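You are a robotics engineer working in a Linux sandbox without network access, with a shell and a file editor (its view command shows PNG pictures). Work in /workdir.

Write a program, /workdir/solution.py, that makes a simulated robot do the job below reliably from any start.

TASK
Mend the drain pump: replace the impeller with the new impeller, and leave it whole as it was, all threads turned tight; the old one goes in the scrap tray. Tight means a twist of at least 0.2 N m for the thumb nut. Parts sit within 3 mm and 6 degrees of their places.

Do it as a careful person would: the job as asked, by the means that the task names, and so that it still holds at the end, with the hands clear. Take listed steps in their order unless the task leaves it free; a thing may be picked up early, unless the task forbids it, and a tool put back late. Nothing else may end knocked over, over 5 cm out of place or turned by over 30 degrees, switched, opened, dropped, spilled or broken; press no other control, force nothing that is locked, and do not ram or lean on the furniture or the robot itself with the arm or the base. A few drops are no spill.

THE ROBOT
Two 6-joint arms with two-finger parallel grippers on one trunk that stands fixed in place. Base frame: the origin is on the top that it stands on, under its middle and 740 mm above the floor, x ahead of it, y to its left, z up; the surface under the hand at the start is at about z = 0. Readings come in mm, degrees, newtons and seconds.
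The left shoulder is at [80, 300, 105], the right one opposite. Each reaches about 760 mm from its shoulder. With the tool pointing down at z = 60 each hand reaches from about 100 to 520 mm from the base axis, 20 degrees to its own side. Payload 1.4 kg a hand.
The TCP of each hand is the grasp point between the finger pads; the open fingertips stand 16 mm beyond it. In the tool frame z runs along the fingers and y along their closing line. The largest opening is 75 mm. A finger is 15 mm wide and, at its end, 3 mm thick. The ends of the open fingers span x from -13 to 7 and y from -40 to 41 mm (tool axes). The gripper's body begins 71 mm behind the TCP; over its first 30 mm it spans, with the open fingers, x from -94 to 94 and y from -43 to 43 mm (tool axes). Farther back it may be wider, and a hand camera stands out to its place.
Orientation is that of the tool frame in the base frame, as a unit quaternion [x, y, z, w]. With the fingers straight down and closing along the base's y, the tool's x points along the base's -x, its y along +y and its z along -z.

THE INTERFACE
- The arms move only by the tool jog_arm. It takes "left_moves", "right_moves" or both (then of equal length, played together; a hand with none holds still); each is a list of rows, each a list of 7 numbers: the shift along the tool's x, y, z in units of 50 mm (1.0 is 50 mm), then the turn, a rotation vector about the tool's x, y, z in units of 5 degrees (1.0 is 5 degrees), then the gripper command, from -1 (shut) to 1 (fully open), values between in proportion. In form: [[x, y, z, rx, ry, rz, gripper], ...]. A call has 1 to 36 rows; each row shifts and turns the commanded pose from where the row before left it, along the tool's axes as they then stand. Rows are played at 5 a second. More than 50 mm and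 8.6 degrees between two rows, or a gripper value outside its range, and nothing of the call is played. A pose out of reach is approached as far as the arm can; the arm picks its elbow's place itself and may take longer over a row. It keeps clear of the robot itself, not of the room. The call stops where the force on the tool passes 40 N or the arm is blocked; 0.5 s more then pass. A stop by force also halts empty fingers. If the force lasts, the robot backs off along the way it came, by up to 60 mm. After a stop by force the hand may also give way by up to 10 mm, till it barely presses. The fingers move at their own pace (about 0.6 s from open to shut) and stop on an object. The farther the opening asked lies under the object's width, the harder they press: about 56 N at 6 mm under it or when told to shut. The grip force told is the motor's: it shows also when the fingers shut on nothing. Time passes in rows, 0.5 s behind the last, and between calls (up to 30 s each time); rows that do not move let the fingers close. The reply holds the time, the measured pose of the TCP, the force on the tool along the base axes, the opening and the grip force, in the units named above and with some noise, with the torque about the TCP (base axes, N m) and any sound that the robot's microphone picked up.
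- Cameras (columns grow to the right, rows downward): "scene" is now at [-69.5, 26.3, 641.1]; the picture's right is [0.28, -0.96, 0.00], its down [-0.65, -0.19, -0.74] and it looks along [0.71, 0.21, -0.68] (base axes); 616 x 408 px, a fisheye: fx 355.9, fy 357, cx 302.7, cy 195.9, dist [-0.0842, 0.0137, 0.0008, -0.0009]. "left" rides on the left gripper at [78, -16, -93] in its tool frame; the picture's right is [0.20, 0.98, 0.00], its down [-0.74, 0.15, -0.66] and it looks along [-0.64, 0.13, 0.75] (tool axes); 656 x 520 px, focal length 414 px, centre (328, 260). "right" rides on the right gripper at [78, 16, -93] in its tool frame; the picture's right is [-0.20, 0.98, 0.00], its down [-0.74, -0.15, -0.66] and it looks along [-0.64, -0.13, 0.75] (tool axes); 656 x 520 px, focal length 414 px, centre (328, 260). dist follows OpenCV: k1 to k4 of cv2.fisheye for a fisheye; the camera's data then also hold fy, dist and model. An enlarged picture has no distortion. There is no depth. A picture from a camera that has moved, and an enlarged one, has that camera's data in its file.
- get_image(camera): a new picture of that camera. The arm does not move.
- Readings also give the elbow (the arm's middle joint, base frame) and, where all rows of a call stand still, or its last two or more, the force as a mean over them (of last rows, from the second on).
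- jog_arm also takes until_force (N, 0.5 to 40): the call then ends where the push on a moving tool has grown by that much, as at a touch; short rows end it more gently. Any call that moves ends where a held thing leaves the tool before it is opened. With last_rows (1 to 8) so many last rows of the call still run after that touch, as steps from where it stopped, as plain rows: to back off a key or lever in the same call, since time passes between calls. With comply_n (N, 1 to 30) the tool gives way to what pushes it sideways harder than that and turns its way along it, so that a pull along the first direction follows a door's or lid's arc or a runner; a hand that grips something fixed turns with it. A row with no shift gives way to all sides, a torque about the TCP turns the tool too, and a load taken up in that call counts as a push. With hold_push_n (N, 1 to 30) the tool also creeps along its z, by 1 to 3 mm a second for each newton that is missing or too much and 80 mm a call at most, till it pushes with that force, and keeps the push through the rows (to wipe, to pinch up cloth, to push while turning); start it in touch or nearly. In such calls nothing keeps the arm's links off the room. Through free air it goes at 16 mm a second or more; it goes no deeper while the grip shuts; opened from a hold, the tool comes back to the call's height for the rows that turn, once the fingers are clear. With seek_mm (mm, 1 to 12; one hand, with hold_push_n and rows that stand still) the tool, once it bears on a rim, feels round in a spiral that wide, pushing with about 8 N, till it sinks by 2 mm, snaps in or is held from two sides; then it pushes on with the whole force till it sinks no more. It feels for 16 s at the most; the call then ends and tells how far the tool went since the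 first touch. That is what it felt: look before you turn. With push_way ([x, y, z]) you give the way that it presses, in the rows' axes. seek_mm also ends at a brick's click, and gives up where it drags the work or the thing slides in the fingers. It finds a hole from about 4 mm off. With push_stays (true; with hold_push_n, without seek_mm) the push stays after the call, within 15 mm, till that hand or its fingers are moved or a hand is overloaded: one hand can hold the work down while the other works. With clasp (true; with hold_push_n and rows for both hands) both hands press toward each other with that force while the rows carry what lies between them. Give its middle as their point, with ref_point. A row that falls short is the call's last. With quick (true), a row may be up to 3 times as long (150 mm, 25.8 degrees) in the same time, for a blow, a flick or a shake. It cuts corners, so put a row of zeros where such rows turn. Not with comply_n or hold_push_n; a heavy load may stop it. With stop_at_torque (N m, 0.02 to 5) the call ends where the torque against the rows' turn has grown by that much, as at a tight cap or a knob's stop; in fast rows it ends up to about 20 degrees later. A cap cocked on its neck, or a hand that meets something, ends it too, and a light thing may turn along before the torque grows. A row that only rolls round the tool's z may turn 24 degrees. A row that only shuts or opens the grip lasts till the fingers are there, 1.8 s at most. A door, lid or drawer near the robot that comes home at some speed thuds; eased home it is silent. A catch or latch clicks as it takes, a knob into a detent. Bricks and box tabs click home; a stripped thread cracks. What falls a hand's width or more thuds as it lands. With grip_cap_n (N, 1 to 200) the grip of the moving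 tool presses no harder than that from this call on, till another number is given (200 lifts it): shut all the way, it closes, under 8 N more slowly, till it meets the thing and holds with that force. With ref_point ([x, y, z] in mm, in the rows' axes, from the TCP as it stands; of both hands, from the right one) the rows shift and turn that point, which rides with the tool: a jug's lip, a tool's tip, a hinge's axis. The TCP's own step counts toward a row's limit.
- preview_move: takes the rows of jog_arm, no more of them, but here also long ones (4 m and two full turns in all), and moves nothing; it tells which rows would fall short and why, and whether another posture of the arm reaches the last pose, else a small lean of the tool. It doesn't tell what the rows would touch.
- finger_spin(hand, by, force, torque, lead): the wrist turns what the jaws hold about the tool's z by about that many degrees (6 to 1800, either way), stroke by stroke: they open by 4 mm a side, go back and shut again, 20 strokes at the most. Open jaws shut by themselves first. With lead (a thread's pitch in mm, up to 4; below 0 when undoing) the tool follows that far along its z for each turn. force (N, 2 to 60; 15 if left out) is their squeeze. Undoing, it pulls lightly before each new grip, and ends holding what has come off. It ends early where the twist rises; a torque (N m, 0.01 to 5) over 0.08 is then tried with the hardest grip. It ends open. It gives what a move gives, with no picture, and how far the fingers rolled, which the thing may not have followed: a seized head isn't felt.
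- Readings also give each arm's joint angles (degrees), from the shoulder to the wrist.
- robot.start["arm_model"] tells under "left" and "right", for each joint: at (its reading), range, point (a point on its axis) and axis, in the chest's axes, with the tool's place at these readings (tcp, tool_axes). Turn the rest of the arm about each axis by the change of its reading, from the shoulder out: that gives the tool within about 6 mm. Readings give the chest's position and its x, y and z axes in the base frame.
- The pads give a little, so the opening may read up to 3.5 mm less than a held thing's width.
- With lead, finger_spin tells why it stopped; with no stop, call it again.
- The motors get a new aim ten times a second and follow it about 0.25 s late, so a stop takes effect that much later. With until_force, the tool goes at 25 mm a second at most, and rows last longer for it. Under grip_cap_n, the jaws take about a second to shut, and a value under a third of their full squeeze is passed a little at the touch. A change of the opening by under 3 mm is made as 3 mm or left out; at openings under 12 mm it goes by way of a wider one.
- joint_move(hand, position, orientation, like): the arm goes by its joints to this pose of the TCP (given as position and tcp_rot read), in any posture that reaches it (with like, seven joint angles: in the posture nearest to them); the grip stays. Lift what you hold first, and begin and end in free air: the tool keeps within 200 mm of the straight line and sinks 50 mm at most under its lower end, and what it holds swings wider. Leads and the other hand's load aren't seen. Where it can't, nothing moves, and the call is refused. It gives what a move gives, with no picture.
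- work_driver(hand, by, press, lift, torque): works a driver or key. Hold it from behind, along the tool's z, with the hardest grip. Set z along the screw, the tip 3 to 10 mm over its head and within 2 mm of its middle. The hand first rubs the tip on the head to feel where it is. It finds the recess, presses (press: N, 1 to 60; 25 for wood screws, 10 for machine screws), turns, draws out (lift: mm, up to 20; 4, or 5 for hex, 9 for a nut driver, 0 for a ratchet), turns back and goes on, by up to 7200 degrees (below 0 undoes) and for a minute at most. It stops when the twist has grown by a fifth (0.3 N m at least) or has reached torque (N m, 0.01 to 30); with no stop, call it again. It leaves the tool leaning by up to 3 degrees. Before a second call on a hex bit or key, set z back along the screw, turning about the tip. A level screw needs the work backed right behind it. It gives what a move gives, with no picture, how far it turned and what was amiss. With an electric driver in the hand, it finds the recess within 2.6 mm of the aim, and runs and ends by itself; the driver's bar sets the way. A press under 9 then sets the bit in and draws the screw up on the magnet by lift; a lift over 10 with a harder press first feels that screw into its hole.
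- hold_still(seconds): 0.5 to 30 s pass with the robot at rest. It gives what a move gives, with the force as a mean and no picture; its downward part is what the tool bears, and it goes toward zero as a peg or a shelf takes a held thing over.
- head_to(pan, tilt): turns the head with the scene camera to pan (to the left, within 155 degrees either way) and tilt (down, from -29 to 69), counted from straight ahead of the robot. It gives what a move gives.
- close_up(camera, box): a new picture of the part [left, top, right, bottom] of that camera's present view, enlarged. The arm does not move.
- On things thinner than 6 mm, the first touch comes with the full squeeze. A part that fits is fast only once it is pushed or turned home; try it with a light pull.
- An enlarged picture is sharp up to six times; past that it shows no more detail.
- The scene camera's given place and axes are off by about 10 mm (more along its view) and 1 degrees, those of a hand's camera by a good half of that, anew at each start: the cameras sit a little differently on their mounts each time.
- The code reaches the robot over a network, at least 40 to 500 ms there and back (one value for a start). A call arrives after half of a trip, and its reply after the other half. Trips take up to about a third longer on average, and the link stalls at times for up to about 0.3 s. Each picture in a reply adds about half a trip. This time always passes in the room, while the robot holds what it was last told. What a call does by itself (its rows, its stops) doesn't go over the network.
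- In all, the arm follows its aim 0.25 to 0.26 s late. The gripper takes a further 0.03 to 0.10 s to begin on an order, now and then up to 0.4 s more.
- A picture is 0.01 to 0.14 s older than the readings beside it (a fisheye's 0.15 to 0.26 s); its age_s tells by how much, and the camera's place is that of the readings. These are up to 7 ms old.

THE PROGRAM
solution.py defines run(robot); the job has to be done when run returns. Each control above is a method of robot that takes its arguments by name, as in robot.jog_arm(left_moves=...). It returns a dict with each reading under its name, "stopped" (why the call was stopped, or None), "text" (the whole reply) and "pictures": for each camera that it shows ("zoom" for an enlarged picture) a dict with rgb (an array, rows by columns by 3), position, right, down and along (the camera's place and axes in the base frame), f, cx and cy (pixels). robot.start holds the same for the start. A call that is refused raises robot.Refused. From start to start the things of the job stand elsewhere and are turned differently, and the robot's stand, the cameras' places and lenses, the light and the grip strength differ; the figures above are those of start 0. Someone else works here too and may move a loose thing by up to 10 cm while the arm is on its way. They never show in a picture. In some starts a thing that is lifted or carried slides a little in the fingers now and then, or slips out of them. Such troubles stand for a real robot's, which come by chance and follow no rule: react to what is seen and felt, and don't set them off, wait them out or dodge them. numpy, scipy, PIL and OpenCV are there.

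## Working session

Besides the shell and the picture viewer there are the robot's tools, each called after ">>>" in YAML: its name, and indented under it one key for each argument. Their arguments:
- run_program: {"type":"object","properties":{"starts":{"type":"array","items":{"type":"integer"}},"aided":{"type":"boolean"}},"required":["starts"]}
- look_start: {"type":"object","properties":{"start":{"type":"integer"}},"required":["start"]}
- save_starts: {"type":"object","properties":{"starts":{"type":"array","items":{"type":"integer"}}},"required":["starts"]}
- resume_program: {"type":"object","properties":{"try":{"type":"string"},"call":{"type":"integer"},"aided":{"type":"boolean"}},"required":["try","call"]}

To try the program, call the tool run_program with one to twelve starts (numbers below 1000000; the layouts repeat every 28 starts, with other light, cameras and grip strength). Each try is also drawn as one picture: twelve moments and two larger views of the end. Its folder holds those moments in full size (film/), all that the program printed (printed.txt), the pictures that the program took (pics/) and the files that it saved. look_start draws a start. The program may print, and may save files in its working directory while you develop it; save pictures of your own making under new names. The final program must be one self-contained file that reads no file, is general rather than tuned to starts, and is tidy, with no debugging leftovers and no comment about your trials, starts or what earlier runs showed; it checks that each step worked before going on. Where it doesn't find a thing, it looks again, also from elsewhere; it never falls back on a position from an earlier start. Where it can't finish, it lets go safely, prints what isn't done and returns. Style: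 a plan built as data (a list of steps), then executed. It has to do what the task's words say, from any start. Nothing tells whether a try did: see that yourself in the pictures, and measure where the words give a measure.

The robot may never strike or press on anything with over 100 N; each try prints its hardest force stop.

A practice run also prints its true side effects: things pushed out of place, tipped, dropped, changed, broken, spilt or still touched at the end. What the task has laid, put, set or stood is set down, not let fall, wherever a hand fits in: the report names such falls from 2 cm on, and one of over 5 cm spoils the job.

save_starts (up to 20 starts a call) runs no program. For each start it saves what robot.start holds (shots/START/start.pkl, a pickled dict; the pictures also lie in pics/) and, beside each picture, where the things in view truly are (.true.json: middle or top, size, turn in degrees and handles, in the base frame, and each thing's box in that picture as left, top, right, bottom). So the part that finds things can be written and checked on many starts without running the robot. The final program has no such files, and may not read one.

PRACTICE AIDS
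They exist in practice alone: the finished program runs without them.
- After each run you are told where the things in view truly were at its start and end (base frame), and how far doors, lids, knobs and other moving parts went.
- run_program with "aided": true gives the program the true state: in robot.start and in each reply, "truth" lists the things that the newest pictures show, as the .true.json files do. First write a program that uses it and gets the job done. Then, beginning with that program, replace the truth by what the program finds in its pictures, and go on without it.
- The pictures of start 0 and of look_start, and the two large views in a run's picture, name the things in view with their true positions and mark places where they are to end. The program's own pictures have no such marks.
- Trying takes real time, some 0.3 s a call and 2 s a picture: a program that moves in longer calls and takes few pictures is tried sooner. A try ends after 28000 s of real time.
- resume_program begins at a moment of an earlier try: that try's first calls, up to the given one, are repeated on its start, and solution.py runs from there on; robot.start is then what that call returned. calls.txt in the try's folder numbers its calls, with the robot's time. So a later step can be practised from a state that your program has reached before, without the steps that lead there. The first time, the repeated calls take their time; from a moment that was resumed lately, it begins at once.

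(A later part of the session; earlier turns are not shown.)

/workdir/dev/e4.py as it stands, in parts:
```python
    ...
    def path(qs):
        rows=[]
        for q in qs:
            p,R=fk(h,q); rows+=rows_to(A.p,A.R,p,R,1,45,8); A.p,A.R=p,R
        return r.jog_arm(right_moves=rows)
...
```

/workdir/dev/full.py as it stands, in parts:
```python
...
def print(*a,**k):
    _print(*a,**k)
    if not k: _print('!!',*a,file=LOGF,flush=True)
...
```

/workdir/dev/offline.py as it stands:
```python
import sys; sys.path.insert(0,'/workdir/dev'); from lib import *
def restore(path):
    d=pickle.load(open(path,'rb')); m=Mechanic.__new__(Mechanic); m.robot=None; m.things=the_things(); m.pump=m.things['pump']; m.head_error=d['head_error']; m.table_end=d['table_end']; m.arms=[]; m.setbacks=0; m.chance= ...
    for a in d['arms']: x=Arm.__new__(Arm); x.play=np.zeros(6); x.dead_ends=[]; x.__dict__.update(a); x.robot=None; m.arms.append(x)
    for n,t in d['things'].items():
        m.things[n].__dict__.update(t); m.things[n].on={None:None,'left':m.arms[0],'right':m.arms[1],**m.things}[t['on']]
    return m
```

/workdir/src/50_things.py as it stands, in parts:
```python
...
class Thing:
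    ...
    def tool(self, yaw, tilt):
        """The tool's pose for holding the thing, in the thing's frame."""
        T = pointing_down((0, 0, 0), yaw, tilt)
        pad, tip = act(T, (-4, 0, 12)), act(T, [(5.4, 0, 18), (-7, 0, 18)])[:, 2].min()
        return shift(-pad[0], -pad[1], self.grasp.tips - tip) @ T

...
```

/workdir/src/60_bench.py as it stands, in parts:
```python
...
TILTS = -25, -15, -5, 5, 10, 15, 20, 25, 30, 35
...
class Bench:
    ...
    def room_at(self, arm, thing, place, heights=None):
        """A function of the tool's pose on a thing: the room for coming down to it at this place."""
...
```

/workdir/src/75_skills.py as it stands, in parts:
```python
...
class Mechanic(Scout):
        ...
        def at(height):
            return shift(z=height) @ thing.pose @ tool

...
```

```bash
cd /workdir && grep -l REFUSED runs/03*/log.txt; grep -E "^====|^!!|stopped|heard|REFUSED" runs/033_start65/log.txt | cut -c1-200; awk '/==== STEP 11/,/==== STEP 13/' runs/033_start65/log.txt | grep -vE "fit [0-9]|get_image" | cut -c1-260 | head -150
```

```text
==== STEP 0 look round pump, scrap tray, leaflet, new impeller at call 0 t0.0 wall 0
==== STEP 1 get bearings at call 32 t0.0 wall 175
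==== STEP 2 find scrap tray at call 40 t65.3 wall 204
==== STEP 3 find new impeller at call 40 t65.3 wall 204
==== STEP 4 unscrew first thumb nut at call 40 t65.3 wall 204
==== STEP 5 set aside first thumb nut at call 134 t271.2 wall 569
==== STEP 6 unscrew second thumb nut at call 150 t288.6 wall 597
==== STEP 7 set aside second thumb nut at call 218 t442.1 wall 869
==== STEP 8 set aside lint chamber at call 235 t461.2 wall 895
==== STEP 9 set aside volute at call 264 t503.0 wall 970
==== STEP 10 scrap old impeller, scrap tray at call 292 t549.5 wall 1061
#309 t572.3 jog_ar l n1 [90.7, -114.3, 126.2] F [0.4, -0.5, -3.4] [-0.17, -0.03, 0.03] w 14.0 58.6  heard: pop
==== STEP 11 fit new impeller at call 329 t597.9 wall 1148
#366 t662.8 jog_ar r n2 [104.3, -115.1, 91.0] F [1.1, -1.6, 21.5] [0.25, -0.15, 0.05] w 14.0 55.8  right hand out of reach, approached as far as the arm can: row 2 (row 2: the arm would meet the robot
!! fit new impeller: the right arm cannot go on this way
#370 t666.2 jog_ar r n1 [103.8, -112.1, 114.3] F [0.7, -0.5, -1.9] [0.15, 0.02, 0.03] w 14.0 56.2  heard: pop
#427 t756.9 jog_ar l n4 [86.1, -102.9, 106.7] F [0.2, -0.3, 18.9] [0.26, -0.04, 0.0] w 13.7 57.1  heard: snap
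==== STEP 12 fit volute at call 431 t761.2 wall 1477
!! fit volute: no hand can bring the volute to its place
!! fit volute: no hand can bring the volute to its place
!! fit volute: no hand can bring the volute to its place
!! fit volute: no hand can bring the volute to its place
!! fit volute: no hand can bring the volute to its place
!! fit volute: no hand can bring the volute to its place
!! fit volute: no hand can bring the volute to its place
!! fit volute: no hand can bring the volute to its place
==== STEP 99 recover at call 1134 t1507.5 wall 2577
==== STEP 18 clear hands at call 1134 t1507.5 wall 2577
!! Not done: fit volute; fit lint chamber; run down first thumb nut; run down second thumb nut; tighten second thumb nut; tighten first thumb nut
==== STEP 11 fit new impeller at call 329 t597.9 wall 1148
  > choose_grasp new impeller  
  < choose_grasp ['right', (array([ 7., -0., 32.]), 0)]
  > come_down right new impeller 
#330 t604.0 jog_ar l n16 [223.7, 395.4, 150.5] F [2.6, -0.1, 0.0] [-0.03, -0.06, -0.04] w 32.0 0.1 
#331 t612.8 jog_ar r n36 [-25.1, -144.5, 131.2] F [-0.6, -0.9, 2.1] [-0.07, -0.13, 0.04] w 32.2 0.0 
#332 t614.1 jog_ar r n3 [-4.3, -134.9, 81.6] F [-1.5, -2.5, 1.8] [-0.11, -0.03, 0.01] w 32.2 0.1 
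#334 t615.7 jog_ar r n3 [-8.7, -135.2, 46.9] F [0.3, 1.1, 2.7] [-0.08, -0.06, 0.04] w 32.2 0.1 
#336 t618.2 jog_ar r n2 [-9.8, -136.1, 32.0] F [0.5, 0.7, 0.9] [-0.03, -0.06, -0.06] w 32.2 0.0 
#338 t620.3 jog_ar r n1 [-10.3, -136.0, 32.6] F [-1.1, 5.5, 0.3] [-0.1, -0.04, -0.02] w 32.2 0.1 
#339 t621.1 jog_ar r n1 [-11.4, -133.7, 33.1] F [0.4, 2.1, 1.1] [-0.02, -0.01, -0.03] w 32.2 0.0 
#340 t622.0 jog_ar r n1 [-10.6, -134.0, 33.1] F [-0.4, 0.4, 0.1] [0.07, -0.02, -0.07] w 32.2 0.0 
#341 t623.0 jog_ar r n1 [-10.6, -134.0, 33.0] F [0.1, -0.6, 1.1] [0.03, -0.02, -0.04] w 14.0 56.1 
#342 t623.9 jog_ar r n1 [-9.9, -134.5, 39.7] F [0.4, 0.2, -4.5] [0.09, 0.03, 0.0] w 14.0 56.4 
  > lift_off right new impeller 
#343 t625.9 jog_ar r n7 [-8.9, -135.2, 85.7] F [-0.9, 0.9, -2.7] [0.08, 0.05, 0.01] w 14.0 56.1 
  > choose_spin new impeller  
  < choose_spin [np.float64(18.931451971235447), (array([ 101., -100.,   64.]), -89)]
  > carry new impeller 
#345 t635.1 jog_ar r n25 [75.9, -69.9, 215.6] F [-0.7, -0.1, 0.6] [0.09, 0.02, -0.01] w 14.0 56.0 
  > gauge right 
    miss [  53.24   30.7   126.52   25.81   -2.79 -174.35]
#347 t637.3 jog_ar r n4 [105.8, -114.2, 176.8] F [-1.2, 0.1, 0.9] [0.07, -0.09, -0.07] w 14.0 56.5 
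  > slip_on new impeller 
  > gauge right 
    miss [  -0.83   -0.92   82.57   -0.68   -1.11 -179.02]
  > line_up new impeller 
#349 t640.0 jog_ar r n7 [105.5, -114.4, 122.5] F [2.4, 3.5, 4.8] [-0.12, 0.0, 0.04] w 14.0 56.7 
  > gauge right
    miss [  -2.09   -1.54   27.33   -1.08   -0.68 -179.89]
#351 t641.6 jog_ar r n1 [104.3, -112.6, 113.7] F [1.5, 2.6, 1.2] [-0.1, -0.04, -0.03] w 14.0 56.6 
  > gauge right
    miss [   0.01   -0.54   19.12   -0.56    0.03 -179.84]
#353 t646.2 jog_ar r n1 [104.0, -113.1, 113.3] F [1.1, 2.6, 1.3] [0.02, -0.03, 0.0] w 14.0 56.3 
#354 t647.0 jog_ar r n1 [103.0, -112.9, 115.1] F [2.5, 2.1, 2.0] [-0.04, 0.04, 0.02] w 14.0 56.1 
#355 t647.9 jog_ar r n1 [103.8, -113.1, 114.6] F [-0.8, -0.6, 1.1] [-0.03, 0.0, 0.02] w 14.0 56.6 
  > gauge right
    miss [  -0.24    0.6    19.86   -0.16    0.02 -179.38]
#357 t652.2 jog_ar r n1 [103.5, -111.9, 105.7] F [-0.5, -3.2, -2.6] [0.03, -0.01, -0.04] w 14.0 56.8 
#358 t653.1 jog_ar r n1 [103.9, -112.3, 100.9] F [0.3, 3.6, 2.2] [-0.09, 0.0, 0.05] w 14.0 56.1 
#359 t653.9 jog_ar r n1 [104.5, -112.6, 96.6] F [-0.3, 3.4, 4.3] [-0.15, 0.01, 0.01] w 14.0 56.6 
#360 t654.8 jog_ar r n1 [104.2, -113.0, 95.6] F [0.5, 2.6, 5.2] [-0.17, -0.02, -0.05] w 14.0 56.1 
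#361 t655.6 jog_ar r n1 [103.8, -112.7, 95.1] F [-1.4, -2.1, 7.5] [-0.17, -0.11, -0.03] w 14.0 56.4 
  > gauge right
    miss [  0.25  -0.39   1.02  -0.8    0.29 179.78]
  > press_home new impeller
#363 t659.4 jog_ar r n3 [104.0, -113.1, 95.1] F [0.1, 0.6, 11.3] [-0.02, -0.07, 0.03] w 14.0 56.2 
#364 t660.7 jog_ar r n3 [104.6, -113.6, 94.5] F [0.2, 1.2, 16.4] [0.07, -0.11, 0.0] w 14.0 55.9 
#365 t661.7 jog_ar r n2 [104.8, -114.4, 92.4] F [0.9, 2.6, 20.1] [0.19, -0.16, 0.04] w 14.0 56.3 
#366 t662.8 jog_ar r n2 [104.3, -115.1, 91.0] F [1.1, -1.6, 21.5] [0.25, -0.15, 0.05] w 14.0 55.8  right hand out of reach, approached as far as the arm can: row 2 (row 2: the arm would meet the robot's body; short by 5.0 mm and 1.0 degrees) heard: snap
#367 t663.6 joint_ r n0 [103.8, -113.1, 94.3] F [-0.5, -1.9, 0.6] [-0.15, -0.08, -0.03] w 14.0 56.2 {'like': [74.1, -21.5, 0.0, 128.8, 59.2, 82.9, -16.1]}
!! fit new impeller: the right arm cannot go on this way
  > recover
  > withdraw left
#368 t664.5 jog_ar r n1 [103.4, -113.1, 95.0] F [-1.6, -2.2, -15.4] [0.0, -0.12, -0.02] w 14.0 56.3 
#369 t665.4 jog_ar r n1 [103.4, -113.2, 95.2] F [0.4, -1.4, -17.2] [-0.06, 0.02, -0.03] w 14.0 56.2 
#370 t666.2 jog_ar r n1 [103.8, -112.1, 114.3] F [0.7, -0.5, -1.9] [0.15, 0.02, 0.03] w 14.0 56.2  heard: pop
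  > withdraw right
#371 t668.3 jog_ar r n7 [105.1, -111.6, 178.3] F [-1.0, -2.0, -3.0] [0.06, -0.01, -0.03] w 14.0 56.7 
  > choose_spin new impeller  
  < choose_spin [np.float64(3.827724352558972), (array([ 101., -100.,   64.]), -149)]
  > choose_spin new impeller  
  < choose_spin [np.float64(13.253416298856902), (array([110.,  50.,   0.]), -120)]
  > choose_spin new impeller  
  < choose_spin [np.float64(35.75516011635585), (array([290., -30.,   0.]), -30)]
  > carry new impeller 
#373 t675.9 jog_ar r n31 [303.6, -47.1, 83.3] F [-4.3, -3.2, -1.6] [-0.1, 0.05, 0.0] w 14.0 56.2 
  > set_down new impeller 
#375 t677.1 jog_ar r n1 [303.4, -44.5, 77.8] F [-5.5, -4.4, -0.9] [0.04, -0.04, -0.02] w 14.0 56.3 
#376 t678.0 jog_ar r n1 [304.5, -43.1, 77.3] F [-0.3, 0.2, 0.9] [-0.08, -0.06, 0.02] w 14.0 56.5 
#377 t678.8 jog_ar r n1 [303.1, -44.5, 70.8] F [0.0, -0.2, 1.9] [-0.09, 0.04, 0.01] w 14.0 56.2 
#378 t679.7 jog_ar r n1 [302.7, -44.3, 59.6] F [-0.4, 0.0, 1.6] [-0.07, 0.07, 0.02] w 14.0 55.6 
#379 t680.5 jog_ar r n1 [302.8, -43.8, 50.1] F [1.0, -0.5, 2.2] [-0.07, 0.04, 0.05] w 14.0 56.5 
#380 t681.4 jog_ar r n1 [301.9, -45.1, 40.6] F [0.8, 0.0, 1.9] [-0.05, 0.01, 0.05] w 14.0 56.5 
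#381 t682.2 jog_ar r n1 [302.7, -44.6, 37.8] F [0.6, -1.5, 1.7] [-0.02, 0.05, 0.0] w 14.0 56.8 
#382 t683.1 jog_ar r n1 [302.6, -44.6, 31.6] F [0.4, 0.1, 2.5] [-0.14, 0.07, -0.01] w 14.0 56.1 
#383 t683.9 jog_ar r n1 [304.6, -43.7, 30.4] F [0.2, 0.1, 2.5] [-0.1, -0.01, -0.02] w 14.0 56.6 
#384 t684.8 jog_ar r n1 [304.5, -43.7, 30.0] F [-2.3, -1.3, 6.0] [-0.13, -0.01, 0.0] w 14.0 56.5 
  > let_go new impeller 
#385 t685.6 jog_ar r n1 [304.6, -44.0, 30.6] F [2.7, 2.9, 1.4] [-0.08, 0.06, -0.02] w 14.0 56.6 
#386 t686.7 jog_ar r n1 [304.3, -44.1, 30.2] F [3.0, 1.6, 0.5] [-0.01, 0.02, 0.02] w 32.0 0.1 
#387 t688.3 jog_ar r n5 [303.8, -45.7, 81.4] F [-0.8, -0.6, -2.9] [0.07, -0.08, -0.01] w 32.0 0.0 
  > choose_grasp new impeller  
  < choose_grasp ['left', (array([-8., -1., 32.]), -170)]
  > come_down left new impeller 
#389 t695.0 jog_ar r n23 [226.3, -395.9, 149.9] F [-0.3, -0.2, 0.2] [0.09, 0.02, 0.09] w 32.0 0.0 
#390 t699.3 jog_ar l n18 [282.0, -43.2, 91.2] F [-3.4, 5.5, -1.3] [0.01, 0.07, -0.09] w 32.0 0.0 
#392 t701.6 jog_ar l n3 [285.6, -47.7, 57.7] F [0.1, 0.6, 1.6] [0.1, 0.06, 0.07] w 32.0 0.1 
#394 t704.0 jog_ar l n3 [285.5, -47.2, 41.2] F [0.3, -0.8, 2.0] [0.1, 0.03, 0.02] w 32.0 0.1 
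#396 t706.2 jog_ar l n1 [286.2, -47.9, 41.0] F [-0.6, -0.8, 2.4] [0.06, 0.05, 0.06] w 13.9 58.1 
#397 t707.0 jog_ar l n1 [284.7, -45.3, 45.5] F [-2.3, 2.3, -3.5] [-0.18, -0.03, -0.02] w 13.9 57.6 
  > lift_off left new impeller 
#398 t709.1 jog_ar l n7 [286.5, -46.4, 90.7] F [-0.5, 1.6, -3.9] [-0.05, -0.02, 0.02] w 13.9 57.8 
  > choose_spin new impeller  
  < choose_spin [np.float64(18.51107167651611), (array([ 101., -100.,   64.]), -89)]
  > carry new impeller 
#400 t714.2 jog_ar l n7 [153.0, -98.1, 200.7] F [-0.5, 4.3, -5.4] [-0.14, -0.1, 0.1] w 13.9 57.8 
  > gauge left 
    miss [   4.05  -65.8    91.18   -6.02    1.4  -154.84]
#402 t719.4 jog_ar l n6 [88.9, -103.4, 194.4] F [-0.1, 9.5, -7.0] [-0.12, 0.03, 0.11] w 13.9 57.6 
  > slip_on new impeller 
  > gauge left 
    miss [  1.65   0.61  85.67  -0.57  -0.62 179.96]
  > line_up new impeller 
#404 t722.3 jog_ar l n8 [88.9, -106.8, 131.1] F [0.5, -5.3, 2.5] [0.1, 0.05, -0.01] w 13.9 57.6 
  > gauge left
    miss [  0.55   0.3   22.05  -1.01  -0.57 179.79]
#406 t725.6 jog_ar l n1 [90.1, -106.4, 125.0] F [0.4, -6.4, 2.3] [0.07, 0.05, -0.04] w 13.9 57.8 
  > gauge left
    miss [  1.34  -1.38  15.41  -1.15  -0.05 179.93]
#408 t731.4 jog_ar l n1 [89.1, -106.6, 127.2] F [-0.1, -4.7, -0.1] [0.05, -0.01, -0.03] w 13.7 57.4 
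#409 t732.2 jog_ar l n1 [87.8, -107.9, 129.6] F [1.1, -2.2, 0.7] [0.06, 0.0, -0.06] w 13.7 57.6 
#410 t733.1 jog_ar l n1 [89.6, -107.2, 129.4] F [0.0, -0.6, 0.1] [-0.04, -0.09, 0.01] w 13.7 57.7 
#411 t733.9 jog_ar l n1 [90.5, -105.1, 128.8] F [-0.5, 0.1, 0.2] [-0.02, -0.06, -0.05] w 13.7 57.6 
  > gauge left
    miss [  1.76   0.32  19.6   -0.02  -0.25 179.75]
#413 t737.3 jog_ar l n1 [89.9, -105.8, 128.7] F [-0.9, 5.8, -4.0] [-0.05, 0.0, -0.08] w 13.7 57.1 
#414 t738.1 jog_ar l n1 [89.6, -105.8, 128.7] F [-0.6, 6.6, -2.0] [-0.03, -0.01, -0.07] w 13.7 57.6 
#415 t739.0 jog_ar l n1 [90.5, -106.0, 129.2] F [0.5, -3.0, 1.5] [0.11, 0.04, -0.15] w 13.7 57.6 
#416 t739.9 jog_ar l n1 [90.1, -107.4, 129.5] F [0.1, -2.7, 2.1] [0.11, -0.06, -0.07] w 13.7 57.7 
  > gauge left
    miss [ -0.51   0.02  20.12   0.6   -0.35 179.79]
#418 t742.9 jog_ar l n1 [90.1, -107.3, 123.5] F [-0.1, 4.2, -1.9] [-0.06, -0.05, 0.08] w 13.7 57.7 
#419 t743.8 jog_ar l n1 [90.0, -105.7, 118.8] F [0.0, -10.0, 3.0] [0.13, 0.06, -0.11] w 13.7 57.5 
#420 t744.7 jog_ar l n1 [88.6, -106.4, 113.2] F [-0.3, 1.3, 0.0] [0.02, 0.07, -0.04] w 13.7 57.7 
#421 t745.5 jog_ar l n1 [87.9, -106.6, 113.1] F [0.5, -0.6, 1.6] [0.14, 0.03, -0.06] w 13.7 57.3 
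#422 t746.4 jog_ar l n1 [88.2, -106.4, 110.7] F [0.1, -2.0, 6.7] [0.17, 0.02, -0.02] w 13.7 57.6 
#423 t747.2 jog_ar l n1 [88.7, -106.5, 110.3] F [-1.4, -2.4, 9.2] [0.37, 0.08, 0.05] w 13.7 57.5 
  > gauge left
    miss [  0.95   0.52   1.77   0.29  -0.67 179.79]
  > press_home new impeller
#425 t754.0 jog_ar l n5 [87.1, -105.3, 109.6] F [-0.3, 6.0, 6.8] [-0.01, 0.07, -0.04] w 13.7 57.4 
#426 t755.4 jog_ar l n4 [86.0, -104.9, 108.6] F [0.2, -1.6, 15.7] [0.18, 0.01, -0.02] w 13.7 57.6 
#427 t756.9 jog_ar l n4 [86.1, -102.9, 106.7] F [0.2, -0.3, 18.9] [0.26, -0.04, 0.0] w 13.7 57.1  heard: snap
  > let_go new impeller  pump
#428 t757.9 jog_ar l n2 [88.0, -105.9, 109.8] F [-1.2, -3.5, 1.1] [0.19, -0.03, 0.03] w 13.7 56.7 
#429 t759.0 jog_ar l n1 [88.1, -104.9, 108.7] F [-0.2, -4.0, 1.2] [-0.04, -0.04, 0.02] w 31.7 0.0 
#430 t761.2 jog_ar l n8 [88.9, -100.7, 192.8] F [0.2, 7.7, -6.0] [-0.12, -0.02, 0.0] w 31.7 0.1 
  > check_seat left  new impeller 
  < seat True -0.0 [([100.0, -100.0, 76.0], 149.0)]
   BELIEF [('pump', [100.7, -99.5, 0.0], 91), ('scrap tra', [247.5, 101.2, 0.0], -13), ('leaflet', [709.6, 209.9, 0.0], -88), ('new impel', [100.7, -99.5, 64.0], -90), ('old impel', [246.2, 100.8, 4.0], 98), ('volute', [270.0, -328.3, 0.0], -30), ('lint cham',
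   offsets [array([-1.52,  0.21,  1.45,  2.5 , -0.05,  0.29]), array([ 3.94, -0.68,  0.45, -2.25,  3.24,  3.13])]
   TRUTH [('seal ring', [100.0, -100.0, 63.0], 90.0, 0), ('pump volute', [266.0, -341.0, 15.0], -30.0, 0), ('lint chamber', [363.0, -149.0, 17.0], 28.0, 0), ('new impeller', [100.0, -100.0, 76.0], 149.0, 0), ('thumb nut', [235.0, -101.0, 8.0], 157.0, 0), ('thu
==== STEP 12 fit volute at call 431 t761.2 wall 1477
  > choose_grasp volute  
  < choose_grasp ['right', (array([-6.,  0., 26.]), 180)]
  > come_down right volute 
#432 t768.0 jog_ar l n24 [223.2, 395.9, 150.8] F [3.8, 0.3, 0.1] [0.12, 0.01, 0.05] w 31.7 0.1 
#433 t769.5 jog_ar r n4 [258.5, -329.6, 82.3] F [1.7, -2.6, 3.5] [0.06, 0.14, 0.08] w 74.9 0.0 
#435 t771.1 jog_ar r n3 [256.3, -330.6, 52.1] F [0.2, 0.1, 1.9] [0.06, 0.06, -0.01] w 74.9 0.1 
```

```bash
cd /workdir && cat > /tmp/t65.py <<'E'
import sys; sys.path.insert(0,'/workdir/dev')
from offline import *
m=restore('/workdir/runs/033_start65/step12.pkl')
v=m.things['volute']; goal=m.pump.at@v.seat.pose
print([a.dead_ends for a in m.arms])
for forget in 0,1:
  if forget:
    for a in m.arms: a.dead_ends=[]
  for arm in m.arms:
    r=m.room_at(arm,v,goal)
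    for yaw in 0,180: print(forget,arm.side,yaw,[round(r(v.tool(yaw,t))) for t in TILTS])
E
python /tmp/t65.py; awk '/==== STEP 12/,/==== STEP 99/' runs/033_start65/log.txt | grep -E "< choose|!!" | head -30;  awk '/==== STEP 9 /,/==== STEP 10/' runs/033_start65/log.txt | grep -E "< choose|!!"
```

```text
[[], [array([ 73.83, -22.18, 128.64,  58.96,  82.37, -16.01])]]
0 left 0 [-233, -233, -235, -237, -238, -239, -321, -338, -354, -370]
0 left 180 [-321, -290, -258, -43, 0, 15, 13, 11, 11, 13]
0 right 0 [-87, -59, -30, -1, 0, -3, -3, 0, -16, -26]
0 right 180 [-147, -164, -177, -189, -194, -199, -203, -207, -211, -215]
1 left 0 [-233, -233, -235, -237, -238, -239, -321, -338, -354, -370]
1 left 180 [-321, -290, -258, -43, 0, 15, 13, 11, 11, 13]
1 right 0 [-87, -59, -30, -1, 13, 15, 8, -4, -16, -26]
1 right 180 [-147, -164, -177, -189, -194, -199, -203, -207, -211, -215]
  < choose_grasp ['right', (array([-6.,  0., 26.]), 180)]
  < choose_spin [np.float64(-0.1082782984092816), (array([ 101., -100.,   65.]), 91)]
  < choose_spin [np.float64(33.68896993025369), (array([ 270., -330.,    0.]), -30)]
  < choose_grasp ['right', (array([-5.,  0., 25.]), 180)]
  < choose_spin [np.float64(2.17516750876037), (array([ 101., -100.,   65.]), 91)]
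  < choose_spin [np.float64(39.73077846706188), (array([ 270., -330.,    0.]), -30)]
  < choose_grasp ['right', (array([-5.,  0., 25.]), 180)]
  < choose_spin [np.float64(2.319532817319054), (array([ 101., -100.,   65.]), 91)]
  < choose_spin [np.float64(39.90790866777409), (array([ 270., -330.,    0.]), -30)]
!! fit volute: no hand can bring the volute to its place
  < choose_grasp ['right', (array([-5.,  0., 25.]), 180)]
  < choose_spin [np.float64(2.130371782016425), (array([ 101., -100.,   65.]), 91)]
  < choose_spin [np.float64(41.198924813261414), (array([ 270., -330.,    0.]), -60)]
  < choose_grasp ['right', (array([-5.,  0., 25.]), 180)]
  < choose_spin [np.float64(2.034243481680866), (array([ 101., -100.,   65.]), 91)]
  < choose_spin [np.float64(35.62424885254515), (array([ 270., -330.,    0.]), 90)]
  < choose_grasp ['right', (array([-6.,  0., 26.]), 180)]
  < choose_spin [np.float64(-0.03902611132037315), (array([ 101., -100.,   65.]), 91)]
  < choose_spin [np.float64(38.3705279017372), (array([ 270., -330.,    0.]), 30)]
!! fit volute: no hand can bring the volute to its place
  < choose_grasp ['right', (array([-5.,  0., 25.]), 180)]
  < choose_spin [np.float64(2.0297808165830915), (array([ 101., -100.,   65.]), 91)]
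  < choose_spin [np.float64(18.008790128200303), (array([ 270., -330.,    0.]), 0)]
  < choose_spin [np.float64(39.18291892824248), (array([ 250., -350.,    0.]), 60)]
  < choose_grasp ['right', (array([-5.,  0., 25.]), 180)]
  < choose_spin [np.float64(2.205741545226564), (array([ 101., -100.,   65.]), 91)]
  < choose_spin [np.float64(41.58535885669401), (array([ 270., -330.,    0.]), -60)]
  < choose_grasp ['right', (array([-5.,  0., 25.]), 180)]
  < choose_spin [np.float64(2.099944533475684), (array([ 101., -100.,   65.]), 91)]
  < choose_spin [np.float64(36.203471997939815), (array([ 270., -330.,    0.]), 60)]
  < choose_grasp ['right', (array([-6.,  0., 26.]), 180)]
  < choose_spin [np.float64(35.98189611162549), (array([ 270., -330.,    0.]), -30)]
```

```bash
cd /workdir && grep -E "^====|^!!|stopped|heard|REFUSED" runs/033_start41/log.txt | cut -c1-220
```

```text
==== STEP 0 look round pump, scrap tray, leaflet, new impeller at call 0 t0.0 wall 0
==== STEP 1 get bearings at call 24 t0.0 wall 154
==== STEP 2 find scrap tray at call 35 t71.1 wall 191
==== STEP 3 find new impeller at call 35 t71.1 wall 191
==== STEP 4 unscrew first thumb nut at call 35 t71.1 wall 191
==== STEP 5 set aside first thumb nut at call 110 t244.7 wall 488
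==== STEP 6 unscrew second thumb nut at call 127 t268.4 wall 523
==== STEP 7 set aside second thumb nut at call 202 t403.3 wall 734
#203 t406.3 jog_ar r n23 [267.8, -24.9, 173.9] F [-0.1, 1.0, -0.2] [-0.03, 0.03, 0.03] w 15.3 0.0  stopped in row 4 (right hand): the held thing left the tool; the commanded pose is now the measured one
!! set aside second thumb nut: stopped in row 4 (right hand): the held thing left the tool; the commanded pose is now the measured one
==== STEP 8 set aside lint chamber at call 215 t413.7 wall 762
==== STEP 9 set aside volute at call 248 t491.0 wall 884
==== STEP 10 scrap old impeller, scrap tray at call 280 t540.5 wall 974
#295 t565.6 jog_ar r n1 [203.4, -7.8, 110.4] F [1.3, 1.5, -3.7] [0.11, -0.04, 0.06] w 14.0 55.6  heard: pop
==== STEP 11 fit new impeller at call 315 t594.6 wall 1073
!! fit new impeller: the new impeller is not where it was
#358 t672.7 jog_ar r n3 [202.3, -11.2, 94.7] F [-0.2, -0.6, 19.7] [0.02, -0.1, 0.0] w 14.0 59.1  heard: snap
==== STEP 12 fit volute at call 362 t677.1 wall 1265
==== STEP 13 fit lint chamber at call 421 t788.8 wall 1540
==== STEP 14 run down first thumb nut at call 479 t922.6 wall 1871
#493 t942.0 jog_ar l n7 [316.6, 76.5, 47.3] F [-0.7, 0.7, 1.1] [0.04, 0.02, 0.01] w 15.0 0.0  stopped in row 5 (left hand): the held thing left the tool; the commanded pose is now the measured one
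!! run down first thumb nut: stopped in row 5 (left hand): the held thing left the tool; the commanded pose is now the measured one
!! run down first thumb nut: the first thumb nut is not where it was
!! run down first thumb nut: the first thumb nut is not where it was
!! run down first thumb nut: the first thumb nut is not in the fingers as it should be
!! run down first thumb nut: the first thumb nut is not in the fingers as it should be
!! run down first thumb nut: no hand can turn the first thumb nut
!! run down first thumb nut: no hand can turn the first thumb nut
!! run down first thumb nut: no hand can turn the first thumb nut
==== STEP 99 recover at call 908 t1590.3 wall 2843
==== STEP 18 clear hands at call 908 t1590.3 wall 2843
!! Not done: run down first thumb nut; run down second thumb nut; tighten second thumb nut; tighten first thumb nut
```

```bash
cd /workdir && awk '/==== STEP 14/,/==== STEP 99/' runs/033_start41/log.txt | grep -vE "get_image|jog_ar l n1 " | cut -c1-240 | head -150
```

```text
==== STEP 14 run down first thumb nut at call 479 t922.6 wall 1871
  > choose_grasp first thumb nut  
  < choose_grasp ['left', (array([ 4., -5., 23.]), -50)]
  > come_down left first thumb nut 
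#480 t930.1 jog_ar l n8 [324.9, 73.4, 72.7] F [-0.6, 0.5, 2.5] [0.0, 0.08, -0.06] w 42.0 0.1 
   fit 481.1 sight score 0.23 n 109 moved [-1.83 -0.71  1.42  0.15  0.19  0.02] sd [1.83 1.78 3.63 0.74 0.78 4.09] 0.1s
   fit 481.2 sight score 0.93 n 106 moved [ 1.53 -3.89 -2.42 -0.41 -0.33  0.01] sd [0.61 0.59 0.96 0.56 0.57 4.09] 1.0s
#482 t932.0 jog_ar l n3 [322.1, 77.2, 30.7] F [1.2, 0.0, 2.7] [0.06, 0.08, -0.03] w 42.0 0.1 
   fit 483.1 sight score 0.90 n 136 moved [ 0.08  1.01  0.58  0.03  0.09 -0.15] sd [0.54 0.55 0.56 0.47 0.45 0.92] 0.1s
#484 t933.5 jog_ar l n2 [320.3, 77.3, 18.8] F [-2.8, 2.5, 6.9] [0.04, -0.17, 0.01] w 41.9 0.0 
   fit 485.1 sight score 0.86 n 144 moved [-0.16  0.22 -0.28 -0.09  0.07 -0.08] sd [0.5  0.5  0.44 0.43 0.42 0.93] 0.1s
  > lift_off left first thumb nut 
#493 t942.0 jog_ar l n7 [316.6, 76.5, 47.3] F [-0.7, 0.7, 1.1] [0.04, 0.02, 0.01] w 15.0 0.0  stopped in row 5 (left hand): the held thing left the tool; the commanded pose is now the measured one
#494 t942.9 joint_ l n0 [316.7, 76.6, 47.3] F [-0.1, 0.2, -0.3] [0.02, 0.01, -0.02] w 15.0 0.0 {'like': [40.6, 12.2, 0.0, 108.3, 44.0, 86.1, -11.4]}
!! run down first thumb nut: stopped in row 5 (left hand): the held thing left the tool; the commanded pose is now the measured one
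  > recover
  > withdraw left
#495 t944.2 jog_ar l n3 [316.8, 76.6, 72.4] F [0.1, 1.2, -3.1] [-0.08, -0.07, 0.06] w 15.0 0.1 
  > withdraw right
  > search_view first thumb nut left  
#497 close_up {'camera': 'left', 'box': [141, 0, 453, 311]}
   fit 497.1 examine score 0.38 n 196 moved [-0.42 -7.74  3.3   0.05 -0.36 -5.11] sd [0.22 0.66 0.71 1.13 1.17 9.98] 0.9s
   fit 497.1 examine score 0.38 n 196 moved [ 0.25 -2.55  3.27  0.05 -0.37 -0.12] sd [0.22 0.66 0.71 1.12 1.16 9.98] 0.9s
#498 close_up {'camera': 'left', 'box': [0, 377, 69, 446]}
   fit 498.1 examine score 0.27 n 103 moved [ 5.9  12.28  0.6   0.04 -0.12 -5.01] sd [ 1.6  15.33  2.71  0.96  1.07 10.  ] 0.2s
   fit 498.1 examine score 0.28 n 106 moved [-0.98  9.74 -1.77 -0.1  -0.18 -0.04] sd [ 1.52 14.23  2.46  0.95  1.07 10.  ] 0.3s
#499 close_up {'camera': 'left', 'box': [186, 143, 421, 378]}
   fit 499.1 examine score 0.34 n 204 moved [-0.16 12.61 15.35  0.02  0.69 -5.02] sd [ 0.27  1.64  0.89  1.01  0.99 10.  ] 0.2s
   fit 499.1 examine score 0.54 n 130 moved [-2.13  5.67  0.29 -0.28  0.15  0.05] sd [ 0.52  2.89  1.56  1.02  1.21 10.  ] 0.4s
#500 close_up {'camera': 'left', 'box': [0, 142, 192, 334]}
   fit 500.1 examine score 0.19 n 235 moved [-28.32  -6.46  23.48  -0.36  -0.19  -5.07] sd [0.63 2.37 1.02 0.82 0.93 9.99] 0.6s
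   fit 500.1 examine score 0.27 n 140 moved [-1.49 -4.45  5.85  0.22 -0.08  0.06] sd [0.99 3.83 1.73 1.21 1.06 9.99] 0.9s
  < search_view 0.6
#501 t949.9 jog_ar l n5 [252.0, 196.4, 137.0] F [3.0, -3.2, 2.2] [0.02, -0.12, 0.09] w 15.0 0.0 
  > search_view first thumb nut left  
#503 close_up {'camera': 'left', 'box': [208, 165, 379, 336]}
   fit 503.1 examine score 0.19 n 196 moved [ 6.17 -7.91  3.37 -0.23 -0.47 -5.05] sd [ 0.31  1.99  1.59  1.18  1.2  10.  ] 0.7s
   fit 503.1 examine score 0.21 n 197 moved [ 0.2  -4.33  3.72 -0.06 -0.39 -0.01] sd [ 0.31  1.9   1.53  1.25  1.19 10.  ] 1.0s
#504 close_up {'camera': 'left', 'box': [536, 250, 656, 370]}
   fit 504.1 examine score 0.14 n 222 moved [34.01  4.07  8.06 -0.32 -0.04 -5.03] sd [ 0.39 14.53  6.51  1.12  1.24 10.  ] 0.3s
   fit 504.1 examine score 0.14 n 189 moved [ 1.77  0.28  0.76 -0.04 -0.12 -0.  ] sd [ 0.36  9.94  4.5   1.07  1.38 10.  ] 0.4s
#505 close_up {'camera': 'left', 'box': [233, 229, 378, 374]}
   fit 505.1 examine score 0.25 n 207 moved [-10.92  16.26  13.69   0.21   0.08  -5.02] sd [ 0.46  4.18  2.4   1.    1.2  10.  ] 0.5s
   fit 505.1 examine score 0.28 n 164 moved [ 2.67  1.45  0.83  0.6   0.41 -0.17] sd [0.62 4.55 2.71 0.96 1.2  9.98] 0.6s
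#506 close_up {'camera': 'left', 'box': [71, 399, 133, 462]}
   fit 506.1 examine score 0.26 n 226 moved [-3.63 18.28 25.36  0.97  0.76 -5.63] sd [0.76 7.47 1.74 0.78 0.84 9.31] 0.6s
   fit 506.1 examine score 0.25 n 199 moved [-2.2   3.6  -0.61 -0.32  0.25  0.06] sd [ 0.84  7.83  1.58  0.89  0.9  10.  ] 0.9s
  < search_view 0.6
#507 t957.5 jog_ar l n13 [225.3, 395.0, 151.2] F [1.8, -1.1, -0.2] [0.06, -0.14, -0.05] w 15.0 0.2 
#508 t963.4 jog_ar r n26 [328.8, -136.5, 137.9] F [-4.8, -3.2, -3.0] [-0.07, -0.04, -0.11] w 32.0 0.1 
  > search_view first thumb nut right  
#510 close_up {'camera': 'right', 'box': [323, 225, 469, 372]}
   fit 510.1 examine score 0.25 n 201 moved [-3.25 -0.25 -4.51  0.13 -0.18 -4.96] sd [ 0.31  2.38  1.58  1.18  1.17 10.  ] 0.4s
   fit 510.1 examine score 0.24 n 201 moved [-0.61  6.13 -4.34  0.12 -0.18  0.05] sd [ 0.3   2.39  1.58  1.16  1.17 10.  ] 0.6s
#511 close_up {'camera': 'right', 'box': [397, 418, 461, 482]}
   fit 511.1 examine score 0.24 n 228 moved [  2.49   1.3  -19.36  -0.06  -0.3   -5.93] sd [ 1.46 12.87  3.33  0.86  0.83  9.63] 0.3s
   fit 511.1 examine score 0.29 n 246 moved [ 0.53  5.09 -2.65 -0.38 -0.57 -0.15] sd [0.93 7.85 1.99 0.8  0.7  9.96] 0.5s
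#512 close_up {'camera': 'right', 'box': [21, 0, 258, 236]}
   fit 512.1 examine score 0.13 n 195 moved [-14.83  28.36  27.76  -0.03   0.07  -5.02] sd [ 0.47  1.51  1.7   1.19  1.37 10.  ] 0.5s
   fit 512.1 examine score 0.14 n 185 moved [  0.64 -11.47  15.67  -0.01   0.07  -0.  ] sd [ 1.33  3.89  5.34  1.35  1.41 10.  ] 0.8s
#513 close_up {'camera': 'right', 'box': [499, 112, 656, 268]}
   fit 513.1 examine score 0.08 n 26 moved [24.6  -1.09 -0.11 -0.    0.01 -5.  ] sd [ 0.94 18.75 13.24  1.5   1.5  10.  ] 0.8s
   fit 513.1 examine score 0.08 n 27 moved [-0.22  0.14  0.06 -0.   -0.01 -0.  ] sd [ 0.96 18.75 13.23  1.5   1.5  10.  ] 0.7s
  < search_view 0.6
#514 t973.5 jog_ar r n26 [225.7, -393.3, 151.9] F [4.3, -1.1, 2.4] [0.02, -0.03, 0.04] w 32.0 0.0 
#515 head_to {'pan': 0, 'tilt': 60}
  > search_view first thumb nut scene  
#517 close_up {'camera': 'scene', 'box': [107, 339, 176, 408]}
   fit 517.1 examine score 0.18 n 107 moved [-0.89  3.01 -1.05  0.01  0.05 -0.  ] sd [ 0.35  3.36  6.57  1.48  1.43 10.  ] 0.2s
   fit 517.1 examine score 0.17 n 107 moved [ 0.86  3.32 -0.47  0.03  0.05 -0.  ] sd [ 0.32  2.99  5.86  1.48  1.4  10.  ] 0.4s
#518 close_up {'camera': 'scene', 'box': [120, 338, 189, 408]}
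   fit 518.1 examine score 0.13 n 112 moved [ 8.44 29.32  4.26  0.    0.   -5.05] sd [ 0.4   3.85  7.42  1.47  1.38 10.  ] 0.3s
   fit 518.1 examine score 0.16 n 109 moved [ 0.25  3.31 -6.62 -0.01 -0.   -0.  ] sd [ 0.44  4.    7.63  1.45  1.37 10.  ] 0.3s
#519 close_up {'camera': 'scene', 'box': [69, 344, 133, 408]}
   fit 519.1 examine score 0.14 n 88 moved [-23.82   2.     2.5    0.01  -0.05  -5.01] sd [ 1.88  9.57 14.87  1.49  1.45 10.  ] 0.3s
   fit 519.1 examine score 0.15 n 88 moved [-0.16 -1.6   1.15  0.07  0.   -0.  ] sd [ 1.38  7.07 11.1   1.35  1.45 10.  ] 0.5s
#520 close_up {'camera': 'scene', 'box': [10, 277, 65, 331]}
   fit 520.1 examine score 0.14 n 78 moved [ 3.24 -1.15 -0.33  0.05 -0.06  0.  ] sd [ 0.61 14.89 15.42  1.47  1.46 10.  ] 0.4s
   fit 520.1 examine score 0.14 n 78 moved [ 2.42  5.63  3.76 -0.02 -0.04 -0.  ] sd [ 0.7  13.61 13.93  1.46  1.48 10.  ] 0.3s
  < search_view 0.6
#521 head_to {'pan': 55, 'tilt': 55}
  > search_view first thumb nut scene  
#523 close_up {'camera': 'scene', 'box': [172, 149, 229, 206]}
   fit 523.1 examine score 0.17 n 133 moved [-31.2   37.53  27.42   0.02  -0.26  -4.99] sd [ 2.2  12.57 12.83  1.42  1.41 10.  ] 0.3s
   fit 523.1 examine score 0.21 n 127 moved [-0.18 -1.7   2.8   0.13 -0.18  0.04] sd [ 2.28 13.26 13.59  1.45  1.43 10.  ] 0.7s
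#524 close_up {'camera': 'scene', 'box': [103, 317, 169, 384]}
   fit 524.1 examine score 0.17 n 119 moved [ 11.58 -13.36  -5.56   0.03  -0.06  -5.  ] sd [ 0.51  6.37 13.82  1.35  1.39 10.  ] 0.4s
   fit 524.1 examine score 0.16 n 121 moved [-0.07  0.15 -0.2  -0.03 -0.02  0.  ] sd [ 0.49  7.01 15.19  1.33  1.34 10.  ] 0.8s
#525 close_up {'camera': 'scene', 'box': [210, 132, 266, 188]}
   fit 525.1 examine score 0.12 n 131 moved [29.51 28.26 15.8  -0.02  0.03 -5.  ] sd [ 0.49  9.18  9.92  1.48  1.4  10.  ] 0.5s
   fit 525.1 examine score 0.16 n 124 moved [ 0.24  5.54 -6.85  0.01  0.08 -0.01] sd [ 0.49  8.76  9.3   1.48  1.38 10.  ] 0.4s
#526 close_up {'camera': 'scene', 'box': [392, 67, 435, 111]}
   fit 526.1 examine score 0.19 n 109 moved [32.01  8.69  8.01 -0.05  0.06 -5.  ] sd [ 0.69 15.57 10.55  1.4   1.37 10.  ] 0.2s
   fit 526.1 examine score 0.20 n 104 moved [ 0.18 -1.24  1.13  0.03  0.06 -0.01] sd [ 0.72 16.48 11.2   1.4   1.39 10.  ] 0.6s
  < search_view 0.6
#527 head_to {'pan': -55, 'tilt': 55}
  > search_view first thumb nut scene  
#529 close_up {'camera': 'scene', 'box': [0, 263, 46, 309]}
   fit 529.1 examine score 0.13 n 76 moved [16.48  9.15  9.66  0.2  -0.1  -5.03] sd [ 1.   11.47  8.72  1.41  1.44 10.  ] 0.2s
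   fit 529.1 examine score 0.12 n 76 moved [-0.19 -1.23  1.    0.07 -0.01  0.  ] sd [ 1.1  13.58 10.2   1.46  1.47 10.  ] 0.3s
#530 close_up {'camera': 'scene', 'box': [430, 339, 498, 408]}
   fit 530.1 examine score 0.15 n 107 moved [-15.65 -23.01  -3.12  -0.01   0.08  -5.  ] sd [ 0.99  6.43 15.82  1.39  1.38 10.  ] 0.3s
   fit 530.1 examine score 0.17 n 107 moved [ 0.12 -0.95  2.46  0.01  0.09  0.  ] sd [ 0.96  6.19 15.28  1.38  1.37 10.  ] 0.4s
#531 close_up {'camera': 'scene', 'box': [311, 333, 385, 408]}
   fit 531.1 examine score 0.14 n 129 moved [-20.91  35.69   6.57  -0.03  -0.02  -5.  ] sd [ 0.82  2.7  12.48  1.5   1.49 10.  ] 0.3s
   fit 531.1 examine score 0.14 n 123 moved [ 0.01  0.18  0.17 -0.    0.02 -0.  ] sd [ 0.99  3.52 16.39  1.5   1.5  10.  ] 0.4s
#532 close_up {'camera': 'scene', 'box': [62, 287, 123, 348]}
   fit 532.1 examine score 0.43 n 102 moved [ 4.14  7.19 -9.6  -0.06  0.01 -8.56] sd [ 1.06  7.79 10.76  1.41  1.28  8.15] 0.5s
   fit 532.1 examine score 0.46 n 102 moved [-0.98  6.91 -9.82 -0.04 -0.03 -3.81] sd [ 1.63  8.   11.18  1.41  1.3   7.96] 0.6s
  < search_view 0.6
#533 head_to {'pan': 0, 'tilt': 38}
  > search_view first thumb nut scene  
#535 close_up {'camera': 'scene', 'box': [8, 355, 61, 408]}
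   fit 535.1 examine score 0.14 n 57 moved [ 0.41  2.2   1.93  0.    0.01 -0.  ] sd [ 0.48 13.8  14.57  1.41  1.48 10.  ] 0.8s
   fit 535.1 examine score 0.16 n 58 moved [-1.78  2.11  3.57  0.01 -0.   -0.  ] sd [ 0.48 13.4  14.33  1.5   1.5  10.  ] 0.8s
#536 close_up {'camera': 'scene', 'box': [494, 217, 536, 259]}
   fit 536.1 examine score 0.18 n 107 moved [-24.69   9.28   9.1   -0.13   0.    -5.  ] sd [ 2.15 18.07 13.25  1.41  1.41 10.  ] 0.3s
   fit 536.1 examine score 0.17 n 106 moved [ 0.01 -0.17  0.04 -0.13  0.03  0.  ] sd [ 2.15 18.07 13.25  1.41  1.41 10.  ] 0.3s
#537 close_up {'camera': 'scene', 'box': [94, 204, 136, 247]}
   fit 537.1 examine score 0.19 n 105 moved [-26.87  10.86   5.48   0.     0.1   -5.16] sd [ 1.7  13.9  10.24  1.41  1.41  9.95] 0.2s
   fit 537.1 examine score 0.21 n 102 moved [-0.22  1.83 -1.35 -0.05  0.06  0.  ] sd [ 1.88 14.93 10.99  1.44  1.45 10.  ] 0.3s
#538 close_up {'camera': 'scene', 'box': [223, 339, 291, 408]}
   fit 538.1 examine score 0.17 n 126 moved [31.07  3.83 -2.77 -0.04  0.18 -4.89] sd [ 0.31  3.65 10.82  1.3   1.33  9.99] 0.3s
   fit 538.1 examine score 0.18 n 125 moved [ 0.29  0.94 -2.64 -0.04 -0.02 -0.03] sd [ 0.33  3.22  9.59  1.25  1.33 10.  ] 0.4s
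  < search_view 0.6
#539 head_to {'pan': 125, 'tilt': 64}
  > search_view first thumb nut scene  
#541 close_up {'camera': 'scene', 'box': [115, 339, 184, 408]}
   fit 541.1 examine score 0.15 n 111 moved [ 11.26 -25.72  -2.74  -0.    -0.12  -5.  ] sd [ 0.49  5.28 12.67  1.33  1.35 10.  ] 0.3s
   fit 541.1 examine score 0.16 n 112 moved [ 0.09 -1.15  2.87  0.05 -0.13 -0.  ] sd [ 0.43  5.05 12.15  1.36  1.36 10.  ] 0.7s
#542 close_up {'camera': 'scene', 'box': [191, 274, 266, 348]}
   fit 542.1 examine score 0.14 n 163 moved [-22.86 -19.01   1.05   0.     0.01  -5.  ] sd [ 1.2   3.38 14.75  1.49  1.49 10.  ] 0.9s
   fit 542.1 examine score 0.13 n 163 moved [ 0.28 -0.81  3.64 -0.01  0.02 -0.  ] sd [ 1.19  3.39 14.73  1.49  1.49 10.  ] 1.1s
#543 close_up {'camera': 'scene', 'box': [351, 147, 417, 213]}
   fit 543.1 examine score 0.15 n 145 moved [-6.61  0.55 -0.41 -0.02 -0.01 -5.  ] sd [ 1.11  6.87 11.8   1.48  1.46 10.  ] 0.3s
   fit 543.1 examine score 0.17 n 145 moved [-0.09 -0.98  1.31  0.02  0.04  0.  ] sd [ 1.13  7.16 12.37  1.49  1.47 10.  ] 0.6s
#544 close_up {'camera': 'scene', 'box': [285, 166, 355, 236]}
   fit 544.1 examine score 0.17 n 151 moved [-8.58  2.51 -0.83  0.06 -0.1  -5.  ] sd [ 0.74  6.21 14.21  1.3   1.37 10.  ] 0.3s
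   fit 544.1 examine score 0.18 n 153 moved [-0.01 -0.25  0.5   0.08  0.01 -0.  ] sd [ 0.64  5.01 11.56  1.28  1.35 10.  ] 0.4s
  < search_view 0.6
#545 head_to {'pan': -125, 'tilt': 64}
  > search_view first thumb nut scene  
#547 close_up {'camera': 'scene', 'box': [271, 170, 341, 240]}
   fit 547.1 examine score 0.13 n 157 moved [ 33.6  -41.82  -5.68  -0.12  -0.1   -5.  ] sd [ 0.44  5.68 16.    1.29  1.4  10.  ] 0.8s
   fit 547.1 examine score 0.15 n 157 moved [-0.03 -0.59  1.98 -0.09 -0.12 -0.  ] sd [ 0.43  5.5  15.53  1.29  1.39 10.  ] 1.4s
#548 close_up {'camera': 'scene', 'box': [285, 190, 356, 261]}
   fit 548.1 examine score 0.13 n 157 moved [ 7.25 -2.54 -1.11 -0.11 -0.03 -5.  ] sd [ 0.44  5.61 15.83  1.36  1.39 10.  ] 0.9s
   fit 548.1 examine score 0.14 n 158 moved [-0.04  0.4  -1.07 -0.11 -0.06 -0.  ] sd [ 0.44  5.55 15.65  1.36  1.37 10.  ] 0.9s
#549 close_up {'camera': 'scene', 'box': [400, 337, 471, 408]}
   fit 549.1 examine score 0.14 n 86 moved [11.58 25.69  7.02  0.01 -0.03 -5.  ] sd [ 0.93  7.24 15.56  1.35  1.45 10.  ] 0.2s
```

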